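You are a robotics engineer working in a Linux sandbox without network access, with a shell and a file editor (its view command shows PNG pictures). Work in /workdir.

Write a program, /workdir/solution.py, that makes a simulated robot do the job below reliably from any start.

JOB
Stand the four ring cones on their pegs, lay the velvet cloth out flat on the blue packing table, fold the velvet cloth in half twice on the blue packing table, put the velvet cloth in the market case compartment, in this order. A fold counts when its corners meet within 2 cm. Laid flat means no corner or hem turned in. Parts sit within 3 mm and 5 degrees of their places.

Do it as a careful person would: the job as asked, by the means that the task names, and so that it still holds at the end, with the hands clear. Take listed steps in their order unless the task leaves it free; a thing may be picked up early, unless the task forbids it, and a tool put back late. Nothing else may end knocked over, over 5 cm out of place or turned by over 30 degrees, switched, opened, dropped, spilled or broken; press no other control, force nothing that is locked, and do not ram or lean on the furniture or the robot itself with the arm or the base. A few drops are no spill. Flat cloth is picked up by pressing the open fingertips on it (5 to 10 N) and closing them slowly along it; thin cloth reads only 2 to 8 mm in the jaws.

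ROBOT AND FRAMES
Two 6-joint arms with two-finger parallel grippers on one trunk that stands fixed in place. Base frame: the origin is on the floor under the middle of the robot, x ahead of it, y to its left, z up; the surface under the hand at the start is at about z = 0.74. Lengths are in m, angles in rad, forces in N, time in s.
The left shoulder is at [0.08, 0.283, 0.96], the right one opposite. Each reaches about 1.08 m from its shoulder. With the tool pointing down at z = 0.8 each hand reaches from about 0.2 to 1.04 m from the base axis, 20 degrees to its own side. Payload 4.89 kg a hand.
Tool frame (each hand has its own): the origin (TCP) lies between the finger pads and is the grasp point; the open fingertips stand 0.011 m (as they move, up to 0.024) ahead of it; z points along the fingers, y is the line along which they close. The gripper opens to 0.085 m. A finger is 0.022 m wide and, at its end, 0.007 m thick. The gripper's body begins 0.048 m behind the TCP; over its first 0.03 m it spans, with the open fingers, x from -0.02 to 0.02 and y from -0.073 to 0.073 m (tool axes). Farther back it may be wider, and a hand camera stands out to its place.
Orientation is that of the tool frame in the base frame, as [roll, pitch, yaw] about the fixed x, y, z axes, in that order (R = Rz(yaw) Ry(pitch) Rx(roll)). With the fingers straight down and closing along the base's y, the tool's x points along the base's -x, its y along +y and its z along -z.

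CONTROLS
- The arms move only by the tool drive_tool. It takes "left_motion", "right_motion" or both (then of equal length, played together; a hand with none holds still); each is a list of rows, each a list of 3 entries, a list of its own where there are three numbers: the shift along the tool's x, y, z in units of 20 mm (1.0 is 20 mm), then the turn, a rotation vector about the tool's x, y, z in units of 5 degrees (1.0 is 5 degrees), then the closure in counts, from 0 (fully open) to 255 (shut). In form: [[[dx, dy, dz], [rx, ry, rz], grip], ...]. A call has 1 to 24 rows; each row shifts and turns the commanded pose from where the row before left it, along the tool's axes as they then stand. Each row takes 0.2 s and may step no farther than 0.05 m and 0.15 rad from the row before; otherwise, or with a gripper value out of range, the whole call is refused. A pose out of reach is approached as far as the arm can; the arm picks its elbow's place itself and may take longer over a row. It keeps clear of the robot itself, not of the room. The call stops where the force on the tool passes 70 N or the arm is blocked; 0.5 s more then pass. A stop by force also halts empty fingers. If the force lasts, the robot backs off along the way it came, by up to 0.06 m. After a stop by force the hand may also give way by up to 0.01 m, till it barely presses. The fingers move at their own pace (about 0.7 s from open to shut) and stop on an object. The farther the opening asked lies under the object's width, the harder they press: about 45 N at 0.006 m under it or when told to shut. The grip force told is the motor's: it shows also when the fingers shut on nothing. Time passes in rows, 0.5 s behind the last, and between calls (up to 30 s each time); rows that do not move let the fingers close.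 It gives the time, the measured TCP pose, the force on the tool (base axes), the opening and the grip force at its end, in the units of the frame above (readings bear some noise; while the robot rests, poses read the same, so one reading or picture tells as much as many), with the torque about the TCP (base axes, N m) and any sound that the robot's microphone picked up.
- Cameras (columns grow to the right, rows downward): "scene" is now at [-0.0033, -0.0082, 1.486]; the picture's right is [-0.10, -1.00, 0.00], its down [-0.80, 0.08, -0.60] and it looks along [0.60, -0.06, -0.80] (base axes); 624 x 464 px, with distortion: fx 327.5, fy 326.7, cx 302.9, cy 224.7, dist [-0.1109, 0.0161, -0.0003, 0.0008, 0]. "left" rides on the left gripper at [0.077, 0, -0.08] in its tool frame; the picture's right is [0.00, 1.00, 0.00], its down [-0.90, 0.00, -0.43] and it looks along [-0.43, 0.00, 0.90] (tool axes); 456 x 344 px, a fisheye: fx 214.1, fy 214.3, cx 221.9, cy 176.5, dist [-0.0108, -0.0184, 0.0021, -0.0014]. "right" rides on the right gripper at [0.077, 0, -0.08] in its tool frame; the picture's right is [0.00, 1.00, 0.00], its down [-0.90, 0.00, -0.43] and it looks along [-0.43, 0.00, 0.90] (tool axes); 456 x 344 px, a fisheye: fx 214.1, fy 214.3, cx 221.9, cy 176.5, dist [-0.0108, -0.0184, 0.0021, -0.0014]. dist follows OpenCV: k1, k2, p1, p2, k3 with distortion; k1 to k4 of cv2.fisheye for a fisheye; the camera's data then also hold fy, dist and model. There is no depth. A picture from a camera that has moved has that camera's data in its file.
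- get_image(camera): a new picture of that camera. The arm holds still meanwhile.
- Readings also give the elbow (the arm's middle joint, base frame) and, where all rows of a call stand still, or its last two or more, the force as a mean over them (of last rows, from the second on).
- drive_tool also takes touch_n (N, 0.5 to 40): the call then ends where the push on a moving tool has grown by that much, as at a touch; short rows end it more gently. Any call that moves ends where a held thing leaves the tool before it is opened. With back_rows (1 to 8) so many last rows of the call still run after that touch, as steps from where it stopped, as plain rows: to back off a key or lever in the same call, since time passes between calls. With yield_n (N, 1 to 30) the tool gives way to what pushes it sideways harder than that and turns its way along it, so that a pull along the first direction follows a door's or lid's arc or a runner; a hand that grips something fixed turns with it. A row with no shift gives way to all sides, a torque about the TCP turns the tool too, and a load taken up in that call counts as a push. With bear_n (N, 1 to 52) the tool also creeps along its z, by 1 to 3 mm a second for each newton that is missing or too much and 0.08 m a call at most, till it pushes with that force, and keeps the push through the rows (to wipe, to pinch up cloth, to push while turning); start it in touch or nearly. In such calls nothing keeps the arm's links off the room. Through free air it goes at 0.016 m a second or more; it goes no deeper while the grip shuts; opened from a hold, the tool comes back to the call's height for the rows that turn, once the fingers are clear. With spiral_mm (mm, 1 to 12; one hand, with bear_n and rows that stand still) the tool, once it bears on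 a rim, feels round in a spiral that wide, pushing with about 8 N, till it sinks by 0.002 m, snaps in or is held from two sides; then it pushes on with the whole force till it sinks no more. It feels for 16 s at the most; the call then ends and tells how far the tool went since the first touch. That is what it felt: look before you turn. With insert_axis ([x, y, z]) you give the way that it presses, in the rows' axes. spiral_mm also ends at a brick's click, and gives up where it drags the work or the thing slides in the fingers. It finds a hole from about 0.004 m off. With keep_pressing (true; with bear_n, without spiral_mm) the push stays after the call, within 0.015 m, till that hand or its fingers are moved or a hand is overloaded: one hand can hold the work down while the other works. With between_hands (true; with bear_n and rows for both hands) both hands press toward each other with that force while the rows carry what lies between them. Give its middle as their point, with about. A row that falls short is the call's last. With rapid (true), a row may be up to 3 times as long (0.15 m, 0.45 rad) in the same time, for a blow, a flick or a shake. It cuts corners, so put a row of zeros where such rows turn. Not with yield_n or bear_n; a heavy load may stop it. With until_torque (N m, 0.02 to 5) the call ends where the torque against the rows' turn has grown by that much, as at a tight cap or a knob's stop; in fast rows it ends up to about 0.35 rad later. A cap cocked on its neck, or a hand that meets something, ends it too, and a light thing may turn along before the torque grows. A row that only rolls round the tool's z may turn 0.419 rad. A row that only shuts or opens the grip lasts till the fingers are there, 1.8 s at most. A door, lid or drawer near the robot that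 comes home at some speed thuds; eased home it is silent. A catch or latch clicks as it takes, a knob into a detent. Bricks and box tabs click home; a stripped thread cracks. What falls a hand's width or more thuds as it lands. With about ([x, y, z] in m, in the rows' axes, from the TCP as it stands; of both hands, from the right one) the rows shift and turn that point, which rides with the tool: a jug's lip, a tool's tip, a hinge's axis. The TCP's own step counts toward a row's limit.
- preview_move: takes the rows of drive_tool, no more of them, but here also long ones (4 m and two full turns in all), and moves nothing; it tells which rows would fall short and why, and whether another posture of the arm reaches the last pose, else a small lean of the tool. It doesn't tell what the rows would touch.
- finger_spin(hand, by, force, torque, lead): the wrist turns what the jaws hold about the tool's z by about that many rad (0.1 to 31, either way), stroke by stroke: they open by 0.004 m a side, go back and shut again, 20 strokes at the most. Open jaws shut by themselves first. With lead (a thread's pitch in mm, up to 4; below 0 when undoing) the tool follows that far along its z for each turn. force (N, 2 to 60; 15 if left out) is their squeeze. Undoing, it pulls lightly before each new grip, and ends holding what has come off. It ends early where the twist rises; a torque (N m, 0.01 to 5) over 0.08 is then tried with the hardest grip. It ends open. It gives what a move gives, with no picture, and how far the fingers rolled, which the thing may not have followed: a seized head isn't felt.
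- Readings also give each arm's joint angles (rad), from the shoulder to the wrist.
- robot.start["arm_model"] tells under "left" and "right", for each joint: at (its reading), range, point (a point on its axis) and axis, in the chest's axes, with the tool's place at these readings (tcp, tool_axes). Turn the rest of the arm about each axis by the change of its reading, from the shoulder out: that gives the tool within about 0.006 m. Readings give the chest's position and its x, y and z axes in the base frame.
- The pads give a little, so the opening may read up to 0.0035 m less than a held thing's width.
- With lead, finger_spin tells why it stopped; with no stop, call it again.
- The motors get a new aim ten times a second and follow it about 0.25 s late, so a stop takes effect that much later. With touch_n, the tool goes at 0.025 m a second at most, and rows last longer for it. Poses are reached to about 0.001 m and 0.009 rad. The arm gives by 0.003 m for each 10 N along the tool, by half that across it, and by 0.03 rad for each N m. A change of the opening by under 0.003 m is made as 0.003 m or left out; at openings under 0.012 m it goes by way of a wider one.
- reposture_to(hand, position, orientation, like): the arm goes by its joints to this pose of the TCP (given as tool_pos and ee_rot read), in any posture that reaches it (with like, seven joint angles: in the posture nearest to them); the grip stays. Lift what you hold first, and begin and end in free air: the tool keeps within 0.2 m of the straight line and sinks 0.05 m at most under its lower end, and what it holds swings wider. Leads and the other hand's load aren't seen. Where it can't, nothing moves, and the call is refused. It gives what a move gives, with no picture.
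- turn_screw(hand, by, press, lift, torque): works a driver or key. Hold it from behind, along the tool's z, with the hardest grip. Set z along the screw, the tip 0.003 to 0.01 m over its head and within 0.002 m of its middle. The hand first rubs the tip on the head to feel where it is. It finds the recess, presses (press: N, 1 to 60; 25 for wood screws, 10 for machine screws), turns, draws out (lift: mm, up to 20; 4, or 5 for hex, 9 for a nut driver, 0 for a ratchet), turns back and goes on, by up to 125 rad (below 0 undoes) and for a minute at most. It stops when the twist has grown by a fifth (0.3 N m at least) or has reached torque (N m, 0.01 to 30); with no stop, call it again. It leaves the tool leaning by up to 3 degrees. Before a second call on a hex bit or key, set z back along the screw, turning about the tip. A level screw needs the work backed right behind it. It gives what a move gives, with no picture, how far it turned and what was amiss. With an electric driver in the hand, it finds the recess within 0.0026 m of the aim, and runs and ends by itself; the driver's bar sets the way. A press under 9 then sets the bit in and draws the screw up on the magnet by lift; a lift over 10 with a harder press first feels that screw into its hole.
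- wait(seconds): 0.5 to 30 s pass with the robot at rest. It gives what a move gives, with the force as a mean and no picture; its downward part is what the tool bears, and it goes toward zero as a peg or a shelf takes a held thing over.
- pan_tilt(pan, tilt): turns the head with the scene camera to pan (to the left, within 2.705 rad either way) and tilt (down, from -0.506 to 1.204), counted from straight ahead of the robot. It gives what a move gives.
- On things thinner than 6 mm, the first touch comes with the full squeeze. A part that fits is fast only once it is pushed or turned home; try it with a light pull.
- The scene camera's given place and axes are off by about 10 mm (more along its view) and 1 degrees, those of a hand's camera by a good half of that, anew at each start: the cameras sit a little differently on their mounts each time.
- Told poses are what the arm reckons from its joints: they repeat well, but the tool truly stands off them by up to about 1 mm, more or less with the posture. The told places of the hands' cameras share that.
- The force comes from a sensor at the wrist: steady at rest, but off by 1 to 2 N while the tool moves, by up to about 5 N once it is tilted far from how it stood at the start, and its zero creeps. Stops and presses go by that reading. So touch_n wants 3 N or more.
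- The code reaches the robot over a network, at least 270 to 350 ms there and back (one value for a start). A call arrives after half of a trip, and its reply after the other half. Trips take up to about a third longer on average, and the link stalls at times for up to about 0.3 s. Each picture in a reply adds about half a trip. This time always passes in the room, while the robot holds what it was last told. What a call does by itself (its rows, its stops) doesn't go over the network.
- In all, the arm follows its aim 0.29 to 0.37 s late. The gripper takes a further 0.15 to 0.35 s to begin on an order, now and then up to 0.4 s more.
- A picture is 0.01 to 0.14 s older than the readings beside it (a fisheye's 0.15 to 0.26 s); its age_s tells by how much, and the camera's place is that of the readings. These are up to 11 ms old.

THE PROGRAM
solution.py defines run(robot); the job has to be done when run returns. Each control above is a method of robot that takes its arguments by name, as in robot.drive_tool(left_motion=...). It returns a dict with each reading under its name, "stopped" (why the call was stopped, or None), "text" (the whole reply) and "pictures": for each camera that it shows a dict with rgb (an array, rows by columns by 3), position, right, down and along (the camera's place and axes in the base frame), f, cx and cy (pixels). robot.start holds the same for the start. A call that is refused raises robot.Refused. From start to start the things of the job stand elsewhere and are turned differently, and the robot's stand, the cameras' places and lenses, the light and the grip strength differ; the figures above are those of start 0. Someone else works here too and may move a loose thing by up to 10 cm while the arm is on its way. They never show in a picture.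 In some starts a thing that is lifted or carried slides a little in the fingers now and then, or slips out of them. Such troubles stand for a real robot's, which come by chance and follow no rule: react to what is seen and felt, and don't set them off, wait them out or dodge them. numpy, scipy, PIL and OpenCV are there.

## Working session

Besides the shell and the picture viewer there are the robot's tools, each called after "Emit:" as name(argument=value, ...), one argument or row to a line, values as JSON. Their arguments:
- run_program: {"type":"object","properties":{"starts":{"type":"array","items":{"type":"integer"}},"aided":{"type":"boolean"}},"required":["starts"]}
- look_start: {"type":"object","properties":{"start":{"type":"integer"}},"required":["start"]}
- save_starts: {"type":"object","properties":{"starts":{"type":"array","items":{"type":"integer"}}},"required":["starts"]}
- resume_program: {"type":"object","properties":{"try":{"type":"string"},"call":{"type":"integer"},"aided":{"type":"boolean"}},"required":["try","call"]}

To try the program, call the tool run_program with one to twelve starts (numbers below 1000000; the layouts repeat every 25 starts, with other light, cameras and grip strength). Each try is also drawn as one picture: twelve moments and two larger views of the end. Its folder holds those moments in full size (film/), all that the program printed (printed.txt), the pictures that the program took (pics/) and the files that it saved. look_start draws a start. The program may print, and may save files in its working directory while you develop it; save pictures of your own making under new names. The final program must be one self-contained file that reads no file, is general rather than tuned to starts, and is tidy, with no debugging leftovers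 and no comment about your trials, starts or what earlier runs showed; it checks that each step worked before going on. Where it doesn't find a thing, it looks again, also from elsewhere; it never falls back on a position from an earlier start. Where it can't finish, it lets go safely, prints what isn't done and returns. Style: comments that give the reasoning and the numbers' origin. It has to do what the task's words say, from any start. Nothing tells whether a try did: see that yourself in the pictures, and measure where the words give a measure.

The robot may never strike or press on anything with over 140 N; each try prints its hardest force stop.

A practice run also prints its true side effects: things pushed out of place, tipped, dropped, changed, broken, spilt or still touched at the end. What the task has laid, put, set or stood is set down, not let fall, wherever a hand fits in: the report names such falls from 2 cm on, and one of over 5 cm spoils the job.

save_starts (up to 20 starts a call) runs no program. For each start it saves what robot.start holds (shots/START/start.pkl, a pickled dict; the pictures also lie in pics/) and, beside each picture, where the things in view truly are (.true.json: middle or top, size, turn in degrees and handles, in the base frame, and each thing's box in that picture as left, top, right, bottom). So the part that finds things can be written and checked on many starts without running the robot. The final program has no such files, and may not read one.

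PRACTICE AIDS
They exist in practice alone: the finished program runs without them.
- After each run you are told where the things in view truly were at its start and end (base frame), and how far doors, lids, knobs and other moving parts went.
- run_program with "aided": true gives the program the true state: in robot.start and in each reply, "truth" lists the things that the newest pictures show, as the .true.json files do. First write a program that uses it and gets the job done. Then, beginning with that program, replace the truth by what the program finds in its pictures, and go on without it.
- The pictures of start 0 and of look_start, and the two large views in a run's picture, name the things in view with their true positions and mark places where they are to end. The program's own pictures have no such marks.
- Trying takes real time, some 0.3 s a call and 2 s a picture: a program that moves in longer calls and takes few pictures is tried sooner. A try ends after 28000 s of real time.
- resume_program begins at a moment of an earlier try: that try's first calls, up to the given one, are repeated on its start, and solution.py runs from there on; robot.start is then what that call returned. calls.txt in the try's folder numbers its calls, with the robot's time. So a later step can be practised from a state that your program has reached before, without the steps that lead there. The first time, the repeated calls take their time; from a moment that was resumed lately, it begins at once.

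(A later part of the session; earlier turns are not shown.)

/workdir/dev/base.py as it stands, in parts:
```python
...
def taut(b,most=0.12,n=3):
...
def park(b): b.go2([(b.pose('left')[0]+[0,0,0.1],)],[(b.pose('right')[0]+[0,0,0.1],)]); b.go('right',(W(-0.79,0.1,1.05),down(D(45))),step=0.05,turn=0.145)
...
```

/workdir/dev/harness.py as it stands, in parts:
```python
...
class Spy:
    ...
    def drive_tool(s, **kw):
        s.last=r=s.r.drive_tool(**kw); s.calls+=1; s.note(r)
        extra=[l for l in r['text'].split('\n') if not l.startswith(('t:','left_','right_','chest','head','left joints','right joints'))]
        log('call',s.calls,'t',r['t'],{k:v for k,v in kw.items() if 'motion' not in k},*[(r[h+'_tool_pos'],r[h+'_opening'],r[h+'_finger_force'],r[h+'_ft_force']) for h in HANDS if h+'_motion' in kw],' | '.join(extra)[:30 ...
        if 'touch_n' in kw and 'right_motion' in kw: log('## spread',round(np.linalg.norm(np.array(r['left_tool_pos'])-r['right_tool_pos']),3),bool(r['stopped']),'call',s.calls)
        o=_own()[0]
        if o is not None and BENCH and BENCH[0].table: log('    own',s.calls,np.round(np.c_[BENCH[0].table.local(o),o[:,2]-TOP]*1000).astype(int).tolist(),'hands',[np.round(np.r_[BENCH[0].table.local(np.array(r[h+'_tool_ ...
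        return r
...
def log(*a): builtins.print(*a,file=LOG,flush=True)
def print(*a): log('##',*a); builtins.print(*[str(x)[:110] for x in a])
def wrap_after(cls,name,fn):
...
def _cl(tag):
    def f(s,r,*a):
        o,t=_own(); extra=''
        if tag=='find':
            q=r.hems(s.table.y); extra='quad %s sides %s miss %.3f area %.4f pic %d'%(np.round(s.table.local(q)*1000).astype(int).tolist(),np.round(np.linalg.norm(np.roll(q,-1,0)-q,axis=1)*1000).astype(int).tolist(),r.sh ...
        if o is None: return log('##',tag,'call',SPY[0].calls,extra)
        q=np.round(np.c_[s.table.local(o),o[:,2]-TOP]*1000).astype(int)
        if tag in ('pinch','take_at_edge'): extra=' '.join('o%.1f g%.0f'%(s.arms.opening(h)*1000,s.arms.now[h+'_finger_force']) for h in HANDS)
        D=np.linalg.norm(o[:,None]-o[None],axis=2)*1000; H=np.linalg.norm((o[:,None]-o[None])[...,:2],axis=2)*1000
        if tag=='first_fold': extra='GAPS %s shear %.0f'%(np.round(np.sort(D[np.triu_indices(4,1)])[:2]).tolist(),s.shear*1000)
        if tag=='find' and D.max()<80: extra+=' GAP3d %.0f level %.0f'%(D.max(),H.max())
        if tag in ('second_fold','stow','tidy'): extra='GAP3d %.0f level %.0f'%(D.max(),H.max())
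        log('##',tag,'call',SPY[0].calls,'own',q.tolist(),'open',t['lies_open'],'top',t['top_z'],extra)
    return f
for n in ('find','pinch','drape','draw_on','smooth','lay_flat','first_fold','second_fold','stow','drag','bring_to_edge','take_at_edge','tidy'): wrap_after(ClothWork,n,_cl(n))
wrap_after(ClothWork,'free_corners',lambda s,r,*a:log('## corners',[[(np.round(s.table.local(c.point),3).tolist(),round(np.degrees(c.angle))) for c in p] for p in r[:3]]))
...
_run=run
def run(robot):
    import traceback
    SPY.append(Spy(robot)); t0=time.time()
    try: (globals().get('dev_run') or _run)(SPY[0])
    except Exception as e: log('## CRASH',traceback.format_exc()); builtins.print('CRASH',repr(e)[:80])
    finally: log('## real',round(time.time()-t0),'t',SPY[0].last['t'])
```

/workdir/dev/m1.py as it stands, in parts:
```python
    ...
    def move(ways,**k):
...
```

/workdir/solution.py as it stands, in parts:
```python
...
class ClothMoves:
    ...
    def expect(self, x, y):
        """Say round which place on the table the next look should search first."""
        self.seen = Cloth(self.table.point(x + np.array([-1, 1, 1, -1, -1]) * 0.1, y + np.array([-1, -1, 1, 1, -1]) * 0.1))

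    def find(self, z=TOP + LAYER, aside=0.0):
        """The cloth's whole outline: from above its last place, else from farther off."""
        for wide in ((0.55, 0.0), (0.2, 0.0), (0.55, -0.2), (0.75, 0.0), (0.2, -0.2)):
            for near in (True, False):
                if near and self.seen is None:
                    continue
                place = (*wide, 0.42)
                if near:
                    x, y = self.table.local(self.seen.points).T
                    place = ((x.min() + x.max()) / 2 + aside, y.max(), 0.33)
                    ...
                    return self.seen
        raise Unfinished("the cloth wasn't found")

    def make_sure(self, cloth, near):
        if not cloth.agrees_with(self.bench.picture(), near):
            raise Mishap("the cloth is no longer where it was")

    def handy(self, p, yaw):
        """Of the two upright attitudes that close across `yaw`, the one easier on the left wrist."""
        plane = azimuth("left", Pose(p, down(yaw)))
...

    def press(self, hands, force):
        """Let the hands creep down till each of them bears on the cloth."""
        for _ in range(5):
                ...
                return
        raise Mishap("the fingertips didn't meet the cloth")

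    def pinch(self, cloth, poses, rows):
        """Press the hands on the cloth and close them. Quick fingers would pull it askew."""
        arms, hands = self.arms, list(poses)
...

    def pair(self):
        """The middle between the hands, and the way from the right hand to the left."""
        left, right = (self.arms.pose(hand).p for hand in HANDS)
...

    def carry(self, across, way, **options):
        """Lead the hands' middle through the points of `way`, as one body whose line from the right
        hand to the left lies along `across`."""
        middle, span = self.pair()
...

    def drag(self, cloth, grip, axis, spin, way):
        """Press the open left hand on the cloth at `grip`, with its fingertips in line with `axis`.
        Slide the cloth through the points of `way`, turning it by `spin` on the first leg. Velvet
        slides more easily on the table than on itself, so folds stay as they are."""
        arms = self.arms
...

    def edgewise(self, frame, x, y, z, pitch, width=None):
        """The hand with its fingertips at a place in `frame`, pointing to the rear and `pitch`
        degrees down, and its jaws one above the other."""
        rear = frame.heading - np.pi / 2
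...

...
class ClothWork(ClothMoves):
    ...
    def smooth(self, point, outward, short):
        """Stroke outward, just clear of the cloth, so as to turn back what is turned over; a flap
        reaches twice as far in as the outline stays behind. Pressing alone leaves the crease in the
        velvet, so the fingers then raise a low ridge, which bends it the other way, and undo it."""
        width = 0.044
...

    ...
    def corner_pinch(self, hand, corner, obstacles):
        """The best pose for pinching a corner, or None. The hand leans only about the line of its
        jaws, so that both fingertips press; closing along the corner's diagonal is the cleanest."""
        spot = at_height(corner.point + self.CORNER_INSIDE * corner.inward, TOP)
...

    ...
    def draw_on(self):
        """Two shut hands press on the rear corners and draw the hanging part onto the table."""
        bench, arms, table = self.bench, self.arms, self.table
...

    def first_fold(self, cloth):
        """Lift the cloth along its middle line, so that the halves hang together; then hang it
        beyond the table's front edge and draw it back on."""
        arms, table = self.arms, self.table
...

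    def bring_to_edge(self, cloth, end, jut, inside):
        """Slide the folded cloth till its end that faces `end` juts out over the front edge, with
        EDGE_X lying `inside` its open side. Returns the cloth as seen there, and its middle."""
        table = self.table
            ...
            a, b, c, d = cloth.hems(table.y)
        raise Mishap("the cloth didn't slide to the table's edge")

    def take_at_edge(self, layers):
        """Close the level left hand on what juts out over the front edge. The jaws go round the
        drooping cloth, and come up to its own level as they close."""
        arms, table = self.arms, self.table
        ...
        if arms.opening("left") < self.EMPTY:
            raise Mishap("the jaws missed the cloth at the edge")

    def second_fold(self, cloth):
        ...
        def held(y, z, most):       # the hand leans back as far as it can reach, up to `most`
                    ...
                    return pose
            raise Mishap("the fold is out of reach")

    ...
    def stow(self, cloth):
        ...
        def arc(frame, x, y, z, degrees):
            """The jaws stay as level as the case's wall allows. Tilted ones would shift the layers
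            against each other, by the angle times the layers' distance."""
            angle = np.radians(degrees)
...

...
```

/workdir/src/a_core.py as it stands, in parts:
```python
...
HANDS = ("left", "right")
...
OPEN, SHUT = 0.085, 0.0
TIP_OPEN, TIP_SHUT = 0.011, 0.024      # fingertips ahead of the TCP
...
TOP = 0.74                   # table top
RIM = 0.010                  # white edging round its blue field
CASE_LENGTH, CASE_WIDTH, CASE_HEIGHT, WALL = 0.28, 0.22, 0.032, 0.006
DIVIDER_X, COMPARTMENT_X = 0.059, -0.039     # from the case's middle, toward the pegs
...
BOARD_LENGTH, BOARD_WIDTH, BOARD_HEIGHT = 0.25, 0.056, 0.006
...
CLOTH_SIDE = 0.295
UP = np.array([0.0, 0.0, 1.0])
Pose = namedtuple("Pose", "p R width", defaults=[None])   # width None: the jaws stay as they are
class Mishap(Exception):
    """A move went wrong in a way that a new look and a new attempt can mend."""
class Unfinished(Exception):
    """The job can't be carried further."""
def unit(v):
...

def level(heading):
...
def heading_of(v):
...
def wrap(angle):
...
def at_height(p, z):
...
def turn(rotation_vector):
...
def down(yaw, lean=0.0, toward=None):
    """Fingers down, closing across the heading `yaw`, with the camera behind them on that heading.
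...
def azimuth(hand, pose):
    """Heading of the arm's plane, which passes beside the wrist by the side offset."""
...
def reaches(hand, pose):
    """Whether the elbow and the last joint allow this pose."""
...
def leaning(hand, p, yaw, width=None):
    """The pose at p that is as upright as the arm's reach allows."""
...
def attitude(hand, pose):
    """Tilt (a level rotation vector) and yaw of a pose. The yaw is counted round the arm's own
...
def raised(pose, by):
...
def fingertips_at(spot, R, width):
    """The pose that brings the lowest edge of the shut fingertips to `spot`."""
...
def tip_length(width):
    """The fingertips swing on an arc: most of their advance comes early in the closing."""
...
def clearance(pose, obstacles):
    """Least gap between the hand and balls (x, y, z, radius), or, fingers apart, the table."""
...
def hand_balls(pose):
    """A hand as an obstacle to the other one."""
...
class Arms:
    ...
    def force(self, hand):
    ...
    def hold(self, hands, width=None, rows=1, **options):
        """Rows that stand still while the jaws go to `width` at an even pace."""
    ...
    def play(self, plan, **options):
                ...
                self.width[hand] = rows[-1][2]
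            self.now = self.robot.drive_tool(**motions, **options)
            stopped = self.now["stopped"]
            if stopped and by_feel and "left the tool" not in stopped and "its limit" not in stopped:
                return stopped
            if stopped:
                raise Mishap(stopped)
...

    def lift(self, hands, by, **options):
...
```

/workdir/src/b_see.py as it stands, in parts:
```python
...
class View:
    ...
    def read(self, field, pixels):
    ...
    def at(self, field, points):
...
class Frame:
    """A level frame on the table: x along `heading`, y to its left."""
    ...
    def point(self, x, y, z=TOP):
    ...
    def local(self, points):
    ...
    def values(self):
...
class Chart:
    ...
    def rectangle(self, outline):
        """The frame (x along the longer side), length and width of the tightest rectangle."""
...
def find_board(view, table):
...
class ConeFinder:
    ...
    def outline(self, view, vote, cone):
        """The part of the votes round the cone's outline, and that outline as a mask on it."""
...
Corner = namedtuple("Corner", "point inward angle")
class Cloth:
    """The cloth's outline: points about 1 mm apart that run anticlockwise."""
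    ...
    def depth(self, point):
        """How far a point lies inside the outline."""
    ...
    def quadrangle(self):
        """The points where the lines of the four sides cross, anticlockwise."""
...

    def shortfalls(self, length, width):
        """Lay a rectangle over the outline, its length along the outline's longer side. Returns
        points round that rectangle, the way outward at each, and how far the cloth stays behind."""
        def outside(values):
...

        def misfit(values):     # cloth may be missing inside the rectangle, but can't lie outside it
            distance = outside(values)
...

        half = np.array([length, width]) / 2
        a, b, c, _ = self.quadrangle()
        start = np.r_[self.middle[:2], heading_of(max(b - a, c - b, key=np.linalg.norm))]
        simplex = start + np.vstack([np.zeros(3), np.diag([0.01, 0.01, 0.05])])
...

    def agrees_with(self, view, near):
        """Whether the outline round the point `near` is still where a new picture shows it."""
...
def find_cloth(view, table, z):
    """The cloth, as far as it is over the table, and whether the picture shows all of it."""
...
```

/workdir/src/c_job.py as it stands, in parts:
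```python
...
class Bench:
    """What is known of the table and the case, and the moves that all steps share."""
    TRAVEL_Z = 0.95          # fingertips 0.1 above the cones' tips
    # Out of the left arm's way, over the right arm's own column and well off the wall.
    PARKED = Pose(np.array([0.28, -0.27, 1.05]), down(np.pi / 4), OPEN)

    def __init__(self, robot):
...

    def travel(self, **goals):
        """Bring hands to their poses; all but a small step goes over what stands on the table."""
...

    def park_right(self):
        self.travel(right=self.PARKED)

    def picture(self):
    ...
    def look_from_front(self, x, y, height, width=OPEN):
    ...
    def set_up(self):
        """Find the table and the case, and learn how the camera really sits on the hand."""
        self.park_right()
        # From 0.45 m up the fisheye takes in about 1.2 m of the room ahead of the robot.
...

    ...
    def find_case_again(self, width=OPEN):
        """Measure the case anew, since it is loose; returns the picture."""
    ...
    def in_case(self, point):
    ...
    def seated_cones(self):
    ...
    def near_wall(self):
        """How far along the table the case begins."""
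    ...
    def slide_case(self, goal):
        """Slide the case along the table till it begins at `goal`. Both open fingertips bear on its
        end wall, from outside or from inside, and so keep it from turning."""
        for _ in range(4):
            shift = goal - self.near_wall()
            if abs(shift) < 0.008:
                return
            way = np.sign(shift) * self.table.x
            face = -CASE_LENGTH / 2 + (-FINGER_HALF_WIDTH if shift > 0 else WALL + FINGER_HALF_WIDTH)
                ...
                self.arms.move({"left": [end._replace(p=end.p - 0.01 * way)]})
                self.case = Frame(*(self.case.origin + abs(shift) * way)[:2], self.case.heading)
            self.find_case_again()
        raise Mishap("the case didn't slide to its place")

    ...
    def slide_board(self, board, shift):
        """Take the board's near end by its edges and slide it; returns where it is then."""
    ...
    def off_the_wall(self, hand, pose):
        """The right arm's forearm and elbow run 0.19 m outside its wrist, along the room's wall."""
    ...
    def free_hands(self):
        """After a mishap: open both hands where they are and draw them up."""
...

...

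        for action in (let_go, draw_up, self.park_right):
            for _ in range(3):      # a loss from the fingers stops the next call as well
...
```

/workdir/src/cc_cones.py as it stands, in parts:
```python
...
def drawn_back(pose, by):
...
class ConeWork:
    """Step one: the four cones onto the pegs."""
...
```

```bash
cd /workdir; cp src/d_cloth.py dev/old3_d_cloth.py; cat > src/d_cloth.py <<'E'


class ClothMoves:
    """The ways of handling the cloth that its steps are made of."""
    PRESS, STEADY = 7, 4           # within the 5 to 10 N that pick up cloth; enough to drag it
    LAYER = 0.003                  # height that each layer adds
    EMPTY = 0.0012                 # jaws that read less hold nothing; two layers read 0.0024
    FIRM = 13                      # a full squeeze reads 20 N or more, a stalled one under 10
    FLAT_AT = (0.162, -0.168)      # middle of the laid-out cloth, 15 and 20 mm inside the edges

    def __init__(self, bench):
        self.bench, self.arms, self.table = bench, bench.arms, bench.table
        self.seen = None
        self.folds = 0             # how many folds have been begun on the flat cloth

    def expect(self, x, y):
        """Say round which place on the table the next look should search first."""
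        self.seen = Cloth(self.table.point(x + np.array([-1, 1, 1, -1, -1]) * 0.1, y + np.array([-1, -1, 1, 1, -1]) * 0.1))

    def find(self, aside=0.0):
        """The cloth's whole outline: from above its last place, else from farther off."""
        for wide in ((0.55, 0.0), (0.2, 0.0), (0.55, -0.2), (0.75, 0.0), (0.2, -0.2)):
            for near in (True, False):
                if near and self.seen is None:
                    continue
                place = (*wide, 0.42)
                if near:
                    x, y = self.table.local(self.seen.points).T
                    place = ((x.min() + x.max()) / 2 + aside, y.max(), 0.33)
                view = self.bench.look_from_front(*place)
                self.seen, whole = find_cloth(view, self.table, TOP + self.LAYER * (3 if self.folds == 2 else 1))
                if whole and (near or wide[0] == 0.2):
                    return self.seen
        raise Unfinished("the cloth wasn't found")

    def make_sure(self, cloth, near):
        if not cloth.agrees_with(self.bench.picture(), near):
            raise Mishap("the cloth is no longer where it was")

    def handy(self, p, yaw):
        """Of the two upright attitudes that close across `yaw`, the one easier on the left wrist."""
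        plane = azimuth("left", Pose(p, down(yaw)))
        return yaw if abs(wrap(yaw - plane)) < np.pi / 2 else yaw + np.pi

    def press(self, hands, force):
        """Let the hands creep down till each of them bears on the cloth."""
        for _ in range(5):
            self.arms.hold(hands, rows=6, bear_n=force)
            if min(self.arms.force(hand)[2] for hand in hands) > 0.7 * force:
                return
        raise Mishap("the fingertips didn't meet the cloth")

    def squeeze(self, hands):
        """Shut the jaws firmly. They give their full squeeze only where they first touch at under
        6 mm, so they are brought there first. Returns the least and the greatest opening."""
        arms, weak = self.arms, hands
        for _ in range(3):
            arms.play({hand: [(np.zeros(3), np.zeros(3), 0.0045 if hand in weak else SHUT)] for hand in hands})
            arms.hold(hands, SHUT)
            weak = [hand for hand in hands if arms.now[hand + "_finger_force"] < self.FIRM]
            if not weak:
                break
        openings = [arms.opening(hand) for hand in hands]
        return min(openings), max(openings)

    def pinch(self, cloth, poses, rows, thickest=OPEN):
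        """Press the hands on the cloth and close them. Quick fingers would pull it askew."""
        arms, hands = self.arms, list(poses)
        self.bench.travel(**{hand: raised(pose, 0.06) for hand, pose in poses.items()})
        self.make_sure(cloth, poses["left"].p)
        arms.move({hand: [raised(pose, 0.004)] for hand, pose in poses.items()}, step=0.02)
        self.press(hands, self.PRESS)
        arms.hold(hands, 0.011, rows=rows, bear_n=self.PRESS)
        least, most = self.squeeze(hands)
        if least < self.EMPTY or most > thickest:
            arms.hold(hands, poses["left"].width, rows=rows, bear_n=self.STEADY)    # this spreads it again
            raise Mishap("a hand has no cloth, or too much of it")

    def pair(self):
        """The middle between the hands, and the way from the right hand to the left."""
        left, right = (self.arms.pose(hand).p for hand in HANDS)
        return (left + right) / 2, at_height(left - right, 0)

    def carry(self, across, way, **options):
        """Lead the hands' middle through the points of `way`, as one body whose line from the right
        hand to the left lies along `across`."""
        middle, span = self.pair()
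        spin = wrap(heading_of(across) - heading_of(span))
        shares = np.linspace(0, 1, 2 + int(abs(spin) / 0.1))[1:]
        stages = [(middle + share * (way[0] - middle), turn(UP * spin * share)) for share in shares]
        stages += [(p, turn(UP * spin)) for p in way[1:]]
        poses = {hand: self.arms.pose(hand) for hand in HANDS}
        self.arms.move({hand: [Pose(p + Q @ (pose.p - middle), Q @ pose.R) for p, Q in stages]
                        for hand, pose in poses.items()}, **options)

    def drag(self, cloth, grip, axis, spin, way):
        """Press the open left hand on the cloth at `grip`, with its fingertips in line with `axis`.
        Slide the cloth through the points of `way`, turning it by `spin` on the first leg. Velvet
        slides more easily on the table than on itself, so folds stay as they are."""
        arms, width = self.arms, 0.066
        yaw = self.handy(grip, heading_of(axis) - np.pi / 2 + spin / 2) - spin / 2
        start = Pose(at_height(grip, TOP + 2 * self.LAYER + tip_length(width)), down(yaw), width)
        self.bench.travel(left=raised(start, 0.06))
        self.make_sure(cloth, grip + 0.07 * np.cross(UP, axis))
        arms.move({"left": [start]}, step=0.015)
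        self.press(["left"], self.STEADY)
        z = arms.pose("left").p[2]
        arms.move({"left": [Pose(at_height(p, z), down(yaw + spin)) for p in way]}, step=0.012, bear_n=self.STEADY)
        arms.lift(["left"], 0.05, step=0.02)
        self.seen = Cloth((cloth.points - grip) @ turn(UP * spin).T + way[-1])

    def trail(self, hands):
        """Lift what the hands hold till it hangs free, and lay it down lengthwise near the robot.
        Hanging by one corner the cloth is 0.41 long, so from z = 1.23 it clears the cones."""
        arms, table = self.arms, self.table
        poses = {hand: arms.pose(hand) for hand in hands}
        middle = np.mean([pose.p for pose in poses.values()], axis=0)
        slant = 0.055 * (len(hands) == 1)
        way = [table.point(0.14 + side * slant, y, z)
               for side, y, z in ((-1, -0.31, 1.23), (-1, -0.31, 1.12), (-0.6, -0.27, 0.97), (1, -0.05, 0.775))]
        way.insert(0, at_height(middle + 0.25 * (way[0] - middle), 1.15))
        arms.move({hand: [leaning(hand, p + at_height(pose.p - middle, 0), attitude(hand, pose)[2]) for p in way]
                   for hand, pose in poses.items()}, step=0.03)
        self.expect(0.14, -0.12)

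    def set_down(self):
        """Lay down what a hand still holds instead of letting it fall, and get the hands clear."""
        arms = self.arms
        for _ in range(4):         # a loss from the fingers stops the next call as well
            holding = [hand for hand in HANDS if arms.width[hand] == SHUT and self.EMPTY < arms.opening(hand) < 0.02]
            try:
                if holding:
                    for hand in set(HANDS) - set(holding):
                        self.bench.park(hand)
                    self.trail(holding)
                break
            except Mishap:
                continue
        self.bench.free_hands()


class Spreading(ClothMoves):
    """Step two: the cloth laid out flat.

    That is done in the table's near corner, the only part that both hands reach well. The case and
    the cones' board are slid aside for it."""
    # The case begins this far along the table while the heap, just beyond it, is picked up; and
    # this far, clear of the folded cloth at the front edge, from then on.
    CASE_FIRST, CASE_LATER = 0.29, 0.645
    # At a corner both fingertips just land on the cloth, so that they take no other layer with it.
    CORNER_INSIDE, CORNER_WIDTH = 0.022, 0.046
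    TURNED_IN = 0.014              # a corner that is turned in stays 21 mm or more behind

    def __init__(self, bench):
        super().__init__(bench)
        self.board_home = None
        self.strokes = 0

    def flatten(self, cloth):
        """Make one move toward a flat cloth, unless it is flat. Returns whether it was."""
        table = self.table
        points, outward, short = cloth.shortfalls()
        worst = np.argmax(short)
        x, y = table.local(cloth.points).T
        if y.max() > RIM / 2 and np.ptp(x[y < y.min() + 0.07]) > 0.25:
            self.draw_on()
        elif y.max() > RIM / 2 or x.min() < -RIM / 2:
            self.shift(cloth, -table.y if y.max() > RIM / 2 else table.x, 0.08)
        elif cloth.area < 0.85 * CLOTH_SIDE ** 2 or (self.strokes >= 5 and short[worst] > self.TURNED_IN):
            self.open_up(cloth)
        elif self.strokes == 0:
            # Pinching has creased the front corners, and a curl of 45 degrees hardly shows from above.
            for side in (1, -1):
                front = np.argmax(points @ (side * table.x + table.y))
                self.smooth(points[front], outward[front], short[front])
            self.strokes = 1
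        elif short[worst] > self.TURNED_IN:
            self.strokes += 1
            if self.strokes == 3 and table.local(points[worst])[0] < 0.07:
                # What no stroke reaches is tucked under. It is slid out over the table's end, whose
                # edge hooks it open on the way back.
                self.shift(cloth, -table.x, table.local(points[worst])[0] + RIM + 0.05)
            else:
                self.smooth(points[worst], outward[worst], short[worst])
        else:
            return True
        return False

    def shift(self, cloth, way, by):
        """Slide the unfolded cloth by its leading part, since pushing would ruck it."""
        spots = [p for p in cloth.points - 0.05 * cloth.outward if cloth.depth(p) > 0.03] or [cloth.middle]
        grip = max(spots, key=lambda p: min(p @ way, cloth.middle @ way + 0.06) - abs(np.cross(p - cloth.middle, way)[2]))
        self.drag(cloth, grip, np.cross(UP, way), 0.0, [grip + by * way])

    def smooth(self, point, outward, short):
        """Stroke outward, just clear of the cloth, so as to turn back what is turned over; a flap
        reaches twice as far in as the outline stays behind. Pressing alone leaves the crease in the
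        velvet, so the fingers then raise a low ridge, which bends it the other way, and undo it."""
        width = 0.035
        R = down(self.handy(point, heading_of(outward) + np.pi / 2))
        start, end = (fingertips_at(point - (inside + width / 2) * outward + self.LAYER * UP, R, width)
                      for inside in (2 * max(short, 0.007) + 0.03, 0.006))
        self.bench.travel(left=raised(start, 0.03))
        self.arms.move({"left": [start, end]}, step=0.008)
        self.press(["left"], 5)
        for opening in (0.021, width):
            self.arms.hold(["left"], opening, rows=4, bear_n=5)
        self.arms.lift(["left"], 0.04, step=0.02)

    def rated_corners(self, cloth):
        """The outline's corners, each with the doubt that it is a free corner of the cloth. A bump of
        the heap looks like one too, but moves against the table when seen from elsewhere."""
        other = self.find(aside=0.2 if self.table.local(cloth.middle)[0] < 0.45 else -0.2)
        rated = []
        for corner in cloth.corners():
            near = cloth.points[np.linalg.norm(cloth.points - corner.point, axis=1) < 0.02]
            moved = np.mean([abs(other.depth(point)) for point in near])
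            # Velvet shows every slope as a change of sheen, so a flat corner is even in colour.
            side = np.cross(UP, corner.inward)
            patch = np.array([corner.point + inside * corner.inward + share * (inside - 0.006) * side
                              for inside in np.arange(0.009, 0.026, 0.002) for share in np.linspace(-0.7, 0.7, 7)])
            uneven = min(seen.view.at(seen.view.bright, patch).std() for seen in (cloth, other))
            rated.append((abs(corner.angle - np.pi / 2) + min(1.0, moved / 0.009) ** 2 + uneven, corner))
        return sorted(rated, key=lambda item: item[0])

    def corner_pinch(self, hand, corner, obstacles):
        """The best pose for pinching a corner, or None. The hand leans only about the line of its
        jaws, so that both fingertips press; closing along the corner's diagonal is the cleanest."""
        spot = at_height(corner.point + self.CORNER_INSIDE * corner.inward, TOP)
        options = []
        for yaw in np.radians(np.arange(0, 360, 6)):
            for lean in np.arange(0, 0.7, 0.02):
                pose = fingertips_at(spot, down(yaw, lean), self.CORNER_WIDTH)
                if reaches(hand, pose) and reaches(hand, raised(pose, 0.06)):
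                    room = min(clearance(raised(pose, up), obstacles) for up in (0.002, 0.05))
                    if room > -0.003 and self.bench.off_the_wall(hand, pose):
                        turned = abs(wrap(yaw - azimuth(hand, pose)))
                        options.append((40 * min(room, 0.015) + 0.3 * abs(pose.R[:, 1] @ corner.inward)
                                        - lean - 0.1 * turned, pose))
                    break
        return max(options, key=lambda option: option[0])[1] if options else None

    def open_up(self, cloth):
        """Drape the cloth by two corners that share a hem. If none show, trail it by one corner:
        it then lies like a kite, with the opposite corner as its tail and the other two hidden.
        Draped by its tip and by a hem 80 mm from the tail, a kite frees two neighbouring corners."""
        bench = self.bench
        self.strokes = 0
        if self.table.local(cloth.middle)[0] > bench.near_wall():
            moved = bench.slide_case(self.CASE_FIRST)
        else:
            moved = self.make_room()
        if moved:
            cloth = self.find()
        rated, (width, length) = self.rated_corners(cloth), cloth.size()
        if length > 0.34 and width < 0.24:
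            tip, hems = cloth.kite(0.08)
            pairs, longest = [(tip, hem) for hem in hems], 0.32
        else:
            options = [(doubt + other_doubt - 2 * span, (one, other))
                       for (doubt, one), (other_doubt, other) in itertools.combinations(rated, 2)
                       for span in [np.linalg.norm(one.point - other.point)] if 0.15 < span < CLOTH_SIDE + 0.015]
            pairs = [pair for doubt, pair in sorted(options, key=lambda option: option[0]) if doubt < 1.0]
            longest = CLOTH_SIDE - 0.04
        obstacles = bench.obstacles(bench.seated_cones())
        for pair in pairs:
            corners = sorted(pair, key=lambda corner: -corner.point @ level(1.2))   # the arms don't cross
            left = self.corner_pinch("left", corners[0], obstacles)
            right = left and self.corner_pinch("right", corners[1], np.vstack([obstacles, hand_balls(left)]))
            if right:
                self.pinch(cloth, {"left": left, "right": right}, 4)
                return self.drape(cloth, corners, longest)
        return self.fetch(cloth, [corner for _, corner in rated])

    def fetch(self, cloth, corners):
        """Trail the cloth to the near corner of the table by the first of `corners` within reach."""
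        obstacles = self.bench.obstacles(self.bench.seated_cones())
        for corner in corners:
            pose = self.corner_pinch("left", corner, obstacles)
            if pose:
                self.pinch(cloth, {"left": pose}, 4)
                return self.set_down()
        raise Mishap("no corner of the cloth is within reach")

    def drape(self, cloth, corners, longest):
        """Lift the cloth by the two pinches, stretch it, and lay it down toward the front. If they
        hold a whole hem, they let go beyond the table's edge, where the corners fall open."""
        bench, arms, table = self.bench, self.arms, self.table
        middle, span = self.pair()
        yaws = {hand: attitude(hand, arms.pose(hand))[2] for hand in HANDS}
        # Once the cloth hangs, each corner is turned as it would lie in the flat cloth: with its
        # diagonal 45 degrees off the hem, to the side where the rest of the cloth lay.
        by_corners = longest < CLOTH_SIDE
        body = np.sign(np.cross(span, cloth.middle - middle)[2]) * np.pi / 4
        twists = {"left": wrap(heading_of(-span) - body - heading_of(corners[0].inward)),
                  "right": wrap(heading_of(span) + body - heading_of(corners[1].inward))}

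        def held(p, across, spread, twisted=by_corners):
            swing = wrap(heading_of(across) - heading_of(span))
            return [leaning(hand, p + side * spread / 2 * unit(across), yaws[hand] + swing + twisted * twists[hand])
                    for hand, side in zip(HANDS, (1, -1))]

        def lead(pairs, **options):
            return arms.move(dict(zip(HANDS, zip(*pairs))), **options)

        start = min(np.linalg.norm(span), longest - 0.055)       # each pinch takes up some of the hem
        x = min(self.FLAT_AT[0] + 0.09 * (not by_corners), bench.near_wall() - 0.165)
        over = table.point(x, -0.28, 1.13)           # the hanging cloth clears the cones
        toward = at_height(over - middle, 0)
        rise = [at_height(middle + min(1.0, drawn / np.linalg.norm(toward)) * toward, z)
                for drawn, z in ((0.012, 0.83), (0.07, 0.98), (0.17, 1.12))]
        lead([held(p, span, start, by_corners and p is rise[-1]) for p in rise], step=0.03)
        lead([held(over, table.x, start)], step=0.03)
        lead([held(over, table.x, longest)], step=0.002, touch_n=6)
        spread = np.linalg.norm(self.pair()[1])
        way = [(-0.3, 1.03), (-0.22, 0.985)]
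        if by_corners and spread > 0.205:
            way += [(-0.1, 0.89), (0.0, 0.8), (0.045, 0.772)]
        else:
            way += [(-0.12, 0.87), (-0.04, 0.775)]
        lead([held(table.point(x, y, z), table.x, spread) for y, z in way], step=0.03)
        arms.hold(HANDS, 0.05)
        arms.lift(HANDS, 0.1, step=0.03)
        bench.park("right")
        self.expect(x, -0.1)

    def make_room(self):
        """Slide the case and the board clear of the cloth's places. Returns whether either moved."""
        bench = self.bench
        moved = bench.slide_case(self.CASE_LATER)
        board = bench.find_board()
        if board is None:
            return moved
        ends = np.meshgrid(np.linspace(-1, 1, 26) * BOARD_LENGTH / 2, np.array([-1, 1]) * BOARD_WIDTH / 2)
        x, y = self.table.local(board.point(*ends)).reshape(-1, 2).T
        # Clear of the folded strip that is slid along the front edge, and of the laid-out cloth.
        back = max(0.0, y.max() + CLOTH_SIDE - 0.012)
        beside = y - back > self.FLAT_AT[1] - CLOTH_SIDE / 2 - 0.01
        along = max(0.0, self.FLAT_AT[0] + CLOTH_SIDE / 2 + 0.025 - x[beside].min(initial=1.0))
        if back < 0.006 and along < 0.012:
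            return moved
        self.board_home = self.board_home or board
        bench.slide_board(board, along * self.table.x - back * self.table.y)
        return True

    def draw_on(self):
        """Two shut hands press on the rear corners and draw the hanging part onto the table."""
        bench, arms, table = self.bench, self.arms, self.table
        self.make_room()
        cloth = self.find()
        left, right = (cloth.points[np.argmax(cloth.points @ (side * table.x - table.y))] for side in (1, -1))
        across = unit(left - right)
        inward = 0.02 * np.cross(UP, across)
        heading = heading_of(across)
        poses = {"left": fingertips_at(left - 0.03 * across + inward, down(heading - np.pi / 2), SHUT),
                 "right": fingertips_at(right + 0.03 * across + inward, down(heading), SHUT)}
        bench.travel(**{hand: raised(pose, 0.04) for hand, pose in poses.items()})
        self.make_sure(cloth, left)
        arms.move({hand: [raised(pose, 0.002)] for hand, pose in poses.items()}, step=0.015)
        self.press(HANDS, self.STEADY)
        goal = table.point(self.FLAT_AT[0], self.FLAT_AT[1] - CLOTH_SIDE / 2 + 0.02, self.pair()[0][2])
        self.carry(table.x, [goal], step=0.012, bear_n=self.STEADY)
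        arms.lift(HANDS, 0.05, step=0.02)
        bench.park("right")


class ClothWork(Spreading):
    """Steps two to four. Each round looks at the cloth and does what its outline calls for.

    The table's front edge serves twice: cloth that is drawn on over it comes to lie straight, and
    cloth that juts out over it can be taken by its faces, with all its layers and without a crease."""
    # Nearer than this along the front edge, a level left hand would bring its wrist into the trunk.
    EDGE_X = 0.5
    BITE_Y = RIM + 0.0025          # the fingertips stay just clear of the table's edge
    # By the number of folds: the outline's length, and the greatest width and length that it can
    # have while the corners meet. Corners 2 cm apart add 1 cm across a crease and 2 cm along it.
    FOLDED = {1: (0.301, 0.166, 0.319), 2: (0.153, 0.168, 0.168)}

    def __init__(self, bench):
        super().__init__(bench)
        self.case_home = bench.near_wall()
        self.open_side = None      # the way in which the hems of the first fold face
        self.ends = None           # the way in which the ends that the second fold joins face

    def run(self):
        for _ in range(40):
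            try:
                if self.advance(self.find()):
                    return
            except Mishap as mishap:
                print("cloth, trying again:", mishap)
                self.set_down()
        raise Unfinished("the cloth didn't come to lie as it should")

    def advance(self, cloth):
        """Check what has been done so far and take the next step. Returns whether none was left."""
        while self.folds and not self.is_folded(cloth):
            self.folds -= 1
        x, y = self.bench.case.local(cloth.points).T
        inner = np.array([CASE_LENGTH, CASE_WIDTH]) / 2 - WALL
        if self.folds == 2 and -inner[0] < x.min() and x.max() < DIVIDER_X and np.abs(y).max() < inner[1]:
            return not self.tidy()
        if sum(self.bench.in_case(point) for point in cloth.points) > 100:
            self.fetch(cloth, sorted(cloth.corners(), key=lambda corner: self.bench.in_case(corner.point)))
        elif self.folds == 2:
            self.stow(cloth)
        elif self.folds == 1:
            self.second_fold(cloth)
        elif self.flatten(cloth):
            self.first_fold(cloth)
        return False

    def is_folded(self, cloth):
        (width, length), (_, widest, longest) = cloth.size(), self.FOLDED[self.folds]
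        # Up to 35 mm of its length may hang over the table's edge, out of sight.
        return width < widest and length < longest and cloth.area > CLOTH_SIDE / 2 * (CLOTH_SIDE / self.folds - 0.04)

    def first_fold(self, cloth):
        """Lift the cloth along its middle line, so that the halves hang together; then hang it
        beyond the table's front edge and draw it back on."""
        arms, table = self.arms, self.table
        a, b, c, d = cloth.hems(table.y)
        left, right = (a + d) / 2, (b + c) / 2
        across = unit(left - right)
        # A narrow pinch, 30 mm inside the hems, raises a single ridge: two layers in the jaws.
        self.pinch(cloth, {"left": fingertips_at(left - 0.03 * across, down(heading_of(-across)), 0.044),
                           "right": fingertips_at(right + 0.03 * across, down(heading_of(across)), 0.044)}, 6, 0.006)
        self.folds, self.open_side = 1, table.y
        middle, span = self.pair()
        self.carry(span, [middle + 0.03 * UP, middle + 0.155 * UP], step=0.02)
        x = table.local(middle)[0]
        self.carry(table.x, [table.point(x, y, z) for y, z in ((0.04, 0.915), (0.04, 0.785), (0.0, 0.775), (-0.18, 0.772))],
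                   step=0.02)
        # The finger that follows brushes the pinched ridge down.
        arms.hold(HANDS, 0.04)
        self.carry(table.x, [table.point(x, -0.21, z) for z in (0.782, 0.85)], step=0.02)
        self.bench.park("right")

    def edgewise(self, frame, x, y, z, pitch, width=None):
        """The hand with its fingertips at a place in `frame`, pointing to the rear and `pitch`
        degrees down, and its jaws one above the other."""
        rear = frame.heading - np.pi / 2
        R = down(frame.heading, np.radians(90 - pitch), rear)
        return Pose(frame.point(x, y, TOP + z) - TIP_SHUT * R[:, 2], R, width)

    def bring_to_edge(self, cloth, end, jut, inside):
        """Slide the folded cloth till its end that faces `end` juts out over the front edge, with
        EDGE_X lying `inside` its open side. Returns the cloth's middle there."""
        table, half = self.table, self.FOLDED[self.folds][0] / 2
        aside = (CLOTH_SIDE / 4 - inside) * np.sign(np.cross(end, self.open_side)[2])
        goal = table.point(self.EDGE_X + aside, RIM + jut - half)
        for slack in (1, 1, 1.5, 2, 2):
            # What juts out droops, so the cloth is located by its other end.
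            a, b, c, d = cloth.hems(end)
            axis = unit(a + b - c - d)
            middle = (c + d) / 2 + half * axis
            spin = wrap(heading_of(table.y) - heading_of(axis))
            if np.all(np.abs([spin, *(table.local(goal) - table.local(middle))]) < slack * np.array([0.045, 0.008, 0.004])):
                return middle
            # It is turned first, where its corners clear the case and stay on the table.
            room = table.point(min(table.local(middle)[0], self.EDGE_X - 0.03), min(table.local(goal)[1], -0.115))
            self.drag(cloth, middle, axis, spin, [room, goal] if abs(spin) > 0.2 else [goal])
            self.open_side, self.ends, end = turn(UP * spin) @ self.open_side, table.y, table.y
            cloth = self.find()
        raise Mishap("the cloth didn't slide to the table's edge")

    def take_at_edge(self, layers):
        """Close the level left hand on what juts out over the front edge. The jaws go round the
        drooping cloth, and come up to its own level as they close."""
        arms, table = self.arms, self.table
        width, z = 0.034 + layers * self.LAYER, layers * 0.0012 - 0.005
        self.bench.travel(left=self.edgewise(table, self.EDGE_X, self.BITE_Y + 0.02, 0.1, 70, width))
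        self.make_sure(self.seen, table.point(self.EDGE_X, -0.04))
        arms.move({"left": [self.edgewise(table, self.EDGE_X, self.BITE_Y + 0.04, z, 5)]}, step=0.03)
        arms.move({"left": [self.edgewise(table, self.EDGE_X, self.BITE_Y, z, 5)]}, step=0.01, touch_n=5)
        arms.move({"left": [raised(arms.pose("left"), 0.004)._replace(width=0.014)]}, rows=4)
        if self.squeeze(["left"])[0] < self.EMPTY:
            raise Mishap("the jaws missed the cloth at the edge")

    def second_fold(self, cloth):
        """Turn the folded cloth so that one end juts out, and carry that end over to the other. The
        first fold leaves its upper layer a little short at the end that is far from the robot. That
        end is the one to lift, since its upper layer then takes the shorter, inner way round."""
        arms, table = self.arms, self.table
        crease = table.local(self.bring_to_edge(cloth, np.cross(self.open_side, UP), 0.021, 0.058))[1]
        self.take_at_edge(2)
        self.folds, self.ends = 2, -table.y
        # The cloth bends 11 mm ahead of the fingertips, which is 0.118 from the crease.
        ahead, radius = 0.011, 0.118

        def held(y, z, most):       # the hand leans back as far as it can reach, up to `most`
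            for pitch in range(int(most), 0, -1):
                pose = drawn_back(self.edgewise(table, self.EDGE_X, crease + y, self.LAYER + z, pitch), ahead)
                if reaches("left", pose):
                    return pose
            raise Mishap("the fold is out of reach")

        # On the way up the end is kept slack and turned upright early; a taut one would pull the
        # lower half along. On the way down it is nearly taut, so that the crease comes to the middle.
        up = [held((radius ** 1.35 - z ** 1.35) ** (1 / 1.35), z, min(90, 5 + 85 * z / 0.05))
              for z in np.r_[np.linspace(0.008, 0.11, 12), radius - 0.003, radius]]
        over = [held(-(radius - 0.012) * np.sin(angle), radius * np.cos(angle) + 0.003 * angle, 90 + min(45, np.degrees(angle)))
                for angle in np.radians(np.arange(5, 76, 5))]
        arms.move({"left": up}, step=0.02)
        arms.move({"left": over}, step=0.02)
        arms.hold(["left"], 0.03, rows=2)
        here = arms.pose("left")
        tips = here.p + TIP_SHUT * here.R[:, 2]
        y, z = table.local(tips)[1] - 0.035, tips[2] - TOP
        arms.move({"left": [self.edgewise(table, self.EDGE_X, y, z - 0.005, 100)]}, step=0.008)
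        arms.move({"left": [self.edgewise(table, self.EDGE_X, y, z + 0.05, 90)]}, step=0.02)
        self.expect(self.EDGE_X, crease - CLOTH_SIDE / 4)

    def stow(self, cloth):
        """Take the folded cloth by its four hems near the corners, which keeps them together, and
        lay it into the compartment the same way up."""
        bench, arms, table = self.bench, self.arms, self.table
        middle = self.bring_to_edge(cloth, self.ends, 0.024, 0.042)
        bench.find_case_again()
        self.take_at_edge(4)
        radius, obstacles = 0.122, bench.obstacles(bench.seated_cones())    # from the fingertips to the crease

        def arc(frame, x, y, z, degrees):
            """The jaws stay as level as the case's wall allows. Tilted ones would shift the layers
            against each other, by the angle times the layers' distance."""
            angle = np.radians(degrees)
            for pitch in range(5, 90):
                pose = self.edgewise(frame, x, y + radius * np.cos(angle), z + radius * np.sin(angle), pitch, 0.02)
                if frame is table or clearance(pose, obstacles) > 0.003:
                    break
            return pose._replace(width=None)

        # From 0.18 m the crease hangs 25 mm above the case's walls. The cloth goes a little toward
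        # the divider, to leave room for the fingers that pull the case.
        x = COMPARTMENT_X + 0.008 + self.EDGE_X - table.local(middle)[0]
        arms.move({"left": [arc(table, self.EDGE_X, self.BITE_Y - radius, 0.005, degrees) for degrees in range(5, 91, 5)]
                   + [arc(table, self.EDGE_X, -0.11, 0.06, 90)]}, step=0.015)
        arms.move({"left": [arc(bench.case, x, -0.083, z, 90) for z in (0.06, 0.01)]}, step=0.02)
        # The crease lands first and is drawn along by 15 mm, which keeps the layers taut.
        arms.move({"left": [arc(bench.case, x, -0.083 + 0.015 * (90 - degrees) / 70, 0.01, degrees)
                            for degrees in range(85, 9, -5)]}, step=0.012)
        arms.hold(["left"], 0.02, rows=2)
        here = arms.pose("left")
        arms.move({"left": [drawn_back(here, 0.03), raised(drawn_back(here, 0.04), 0.05)]}, step=0.01)
        bench.find_case_again()
        self.expect(*table.local(bench.case.point(COMPARTMENT_X, 0.0)))

    def tidy(self):
        """Slide the board and the case back to where they were. Returns whether either moved."""
        bench = self.bench
        board = self.board_home and bench.find_board()
        moved = bool(board) and np.linalg.norm(self.board_home.origin - board.origin) > 0.01
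        if moved:
            bench.slide_board(board, self.board_home.origin - board.origin)
        moved = bench.slide_case(self.case_home) or moved
        self.expect(*self.table.local(bench.case.point(COMPARTMENT_X, 0.0)))
        return moved
E
python3 - <<'E'
import re
p='/workdir/src/c_job.py'; s=open(p).read()
s=s.replace('''    # Out of the left arm's way, over the right arm's own column and well off the wall.
    PARKED = Pose(np.array([0.28, -0.27, 1.05]), down(np.pi / 4), OPEN)
''','''    # Out of the other arm's way, near the arm's own column and well off the wall.
    PARKED = {"left": Pose(np.array([0.5, 0.4, 1.05]), down(0.0), OPEN),
              "right": Pose(np.array([0.28, -0.27, 1.05]), down(np.pi / 4), OPEN)}
''')
s=s.replace('''    def park_right(self):
        self.travel(right=self.PARKED)
''','''    def park(self, hand):
        self.travel(**{hand: self.PARKED[hand]})
''')
s=s.replace('self.park_right()','self.park("right")').replace('(let_go, draw_up, self.park_right)','(let_go, draw_up, lambda: self.park("right"))')
s=s.replace('''        end wall, from outside or from inside, and so keep it from turning."""
        for _ in range(4):
            shift = goal - self.near_wall()
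            if abs(shift) < 0.008:
                return
''','''        end wall, from outside or from inside, and so keep it from turning. Returns whether it moved."""
        for slides in range(4):
            self.find_case_again()
            shift = goal - self.near_wall()
            if abs(shift) < 0.008:
                return slides > 0
''')
s=s.replace('''                self.case = Frame(*(self.case.origin + abs(shift) * way)[:2], self.case.heading)
            self.find_case_again()
''','''                self.case = Frame(*(self.case.origin + abs(shift) * way)[:2], self.case.heading)
''')
open(p,'w').write(s)
p='/workdir/src/b_see.py'; s=open(p).read()
s=s.replace('''    def shortfalls(self, length, width):
        """Lay a rectangle over the outline, its length along the outline's longer side. Returns
        points round that rectangle, the way outward at each, and how far the cloth stays behind."""''','''    def size(self):
        """Width and length of the tightest rectangle."""
        return sorted(cv2.minAreaRect(self.points[:, :2].astype(np.float32))[1])

    def kite(self, short_of):
        """The narrow end of a long outline, and the two places `short_of` its broad end."""
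        far = np.linalg.norm(self.points[:, None] - self.points[None, ::5], axis=2).max(1)
        one = np.argmax(far)
        other = np.argmax(np.linalg.norm(self.points - self.points[one], axis=1))
        count, steps = len(self.points), int(1000 * short_of)
        tip, tail = sorted((one, other), key=lambda i: np.linalg.norm(self.points[i - steps] - self.points[(i + steps) % count]))
        return (Corner(self.points[tip], unit(self.points[tail] - self.points[tip]), np.pi / 2),
                [Corner(self.points[i % count], -self.outward[i % count], np.pi) for i in (tail - steps, tail + steps)])

    def shortfalls(self):
        """Lay the flat cloth's square over the outline. Returns points round that square, the way
        outward at each, and how far the cloth stays behind there."""''')
s=s.replace('''        half = np.array([length, width]) / 2
        a, b, c, _ = self.quadrangle()
        start = np.r_[self.middle[:2], heading_of(max(b - a, c - b, key=np.linalg.norm))]''','''        half = CLOTH_SIDE / 2
        a, b, _, _ = self.quadrangle()
        start = np.r_[self.middle[:2], heading_of(b - a)]''').replace('cloth may be missing inside the rectangle','cloth may be missing inside the square')
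open(p,'w').write(s)
p='/workdir/src/a_core.py'; s=open(p).read()
s=s.replace('''            self.now = self.robot.drive_tool(**motions, **options)
''','''            try:
                self.now = self.robot.drive_tool(**motions, **options)
            except self.robot.Refused as refusal:
                raise Mishap(str(refusal)) from refusal
''')
open(p,'w').write(s)
open('/workdir/src/z_run.py','w').write('''

def run(robot):
    bench, cloth = Bench(robot), None
    try:
        bench.set_up()
        ConeWork(bench).run()
        cloth = ClothWork(bench)
        cloth.run()
        ConeWork(bench).run()       # the cones have ridden along with the case: check them once more
        print("The cones are on their pegs, and the cloth lies folded twice in the compartment.")
    except (Unfinished, Mishap) as trouble:
        steps = ["cones on their pegs", "cloth laid flat", "cloth folded twice", "cloth in the compartment"]
        done = 0 if cloth is None else 1 + min(cloth.folds, 2)
        print(f"Stopped, because {trouble}. Not done or not confirmed:", "; ".join(steps[done:]))
    bench.free_hands()
''')
p='/workdir/dev/harness.py'; s=open(p).read()
s=s.replace("r.shortfalls(*((.295,.295) if r.area>0.06 else (.295,.1475) if r.area>0.033 else (.1475,.1475)))[2].max()","r.shortfalls()[2].max()")
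s=s.replace("extra='GAPS %s shear %.0f'%(np.round(np.sort(D[np.triu_indices(4,1)])[:2]).tolist(),s.shear*1000)","extra='GAPS %s'%(np.round(np.sort(D[np.triu_indices(4,1)])[:2]).tolist())")
s=s.replace("'smooth','lay_flat','first_fold'","'smooth','trail','shift','first_fold'")
s=re.sub(r"wrap_after\(ClothWork,'free_corners'.*\n","wrap_after(ClothWork,'rated_corners',lambda s,r,*a:log('## corners',[(np.round(s.table.local(c.point)*1000).astype(int).tolist(),round(np.degrees(c.angle)),round(d,2)) for d,c in r]))\n",s)
open(p,'w').write(s)
E
dev/build.sh; cat dev/m1.py dev/mock.py | head -70
```

```text
built
from mock import *
for order,low in (('A',20),('B',10)):
    m,b=bench(0.605); Cloth.agrees_with=lambda *a:True
    w=ClothWork(b); w.ORDER=order; w.LOW=low
    F=poly([[0.022,-0.315],[0.317,-0.315],[0.31,-0.02],[0.015,-0.02]]); w.first_fold(F); print('fold',m.t,w.shear)
    o=0.032*(order=='A')
    seq=[poly([[0.41+o,-0.264],[0.558+o,-0.264],[0.558+o,0.01],[0.41+o,0.01]]),poly([[0.458-2*o,-0.1135],[0.606-2*o,-0.1135],[0.606-2*o,0.01],[0.458-2*o,0.01]]),None]
    w.find=lambda *a,**k:seq.pop(0)
    w.second_fold(poly([[0.015,-0.195],[0.31,-0.195],[0.31,-0.047],[0.015,-0.047]])); print('fold',m.t,TB.local(TB.origin+w.open_side))
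    mv=b.arms.move
    def move(ways,**k):
        if k.get('step')==0.012 and len(ways['left'])>8: print([round(np.degrees(np.arcsin(-p.R[2,2]))) for p in ways['left']])
        return mv(ways,**k)
    b.arms.move=move
    w.stow(poly([[0.42,-0.264],[0.568,-0.264],[0.568,-0.116],[0.42,-0.116]])); print('stow',m.t,m.n,TB.local(TB.origin+w.open_side))
from t1 import *
class Mock:
    """kinematic stand-in: integrates rows, checks limits; no pictures"""
    def __init__(s):
        s.P={'left':Pose(np.array([0.5,0.35,1.01]),down(0),OPEN),'right':Pose(np.array([0.28,-0.27,1.05]),down(np.pi/4),OPEN)}; s.t=0; s.thick=0.003; s.start=s.reply(); s.n=0
    def reply(s):
        r=dict(stopped=None,text='',t=s.t)
        for h,p in s.P.items(): r[h+'_tool_pos']=p.p; r[h+'_ee_rot']=Rotation.from_matrix(p.R).as_euler('xyz'); r[h+'_opening']=max(p.width,s.thick); r[h+'_ft_force']=[0,0,0]
        return r
    def drive_tool(s,**kw):
        s.n+=1
        for h in HANDS:
            for d,r,g in kw.get(h+'_motion',[]):
                d=np.array(d)*0.02; r=np.radians(r)*5; assert np.linalg.norm(d)<0.0501 and np.linalg.norm(r)<0.1501,(d,r)
                p=s.P[h]; s.P[h]=p=Pose(p.p+p.R@d,p.R@turn(r),OPEN*(1-g/255))
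                if not reaches(h,p): print('  no reach',s.n,h,TB.local(p.p),p.p[2],np.degrees(attitude(h,p)))
        s.t+=0.9+0.2*len(kw.get('left_motion') or kw.get('right_motion'))
        return s.reply()
def poly(xy,z=TOP): xy=np.array(xy+xy[:1]); return Cloth(TB.point(xy[:,0],xy[:,1],z))
def bench(near=0.315):
    m=Mock(); b=Bench(m); b.table=TB; b.case=Frame(*TB.point(near+0.14,-0.14)[:2],TB.heading); b.picture=lambda:None; b.find_case_again=lambda *a:None; return m,b
```

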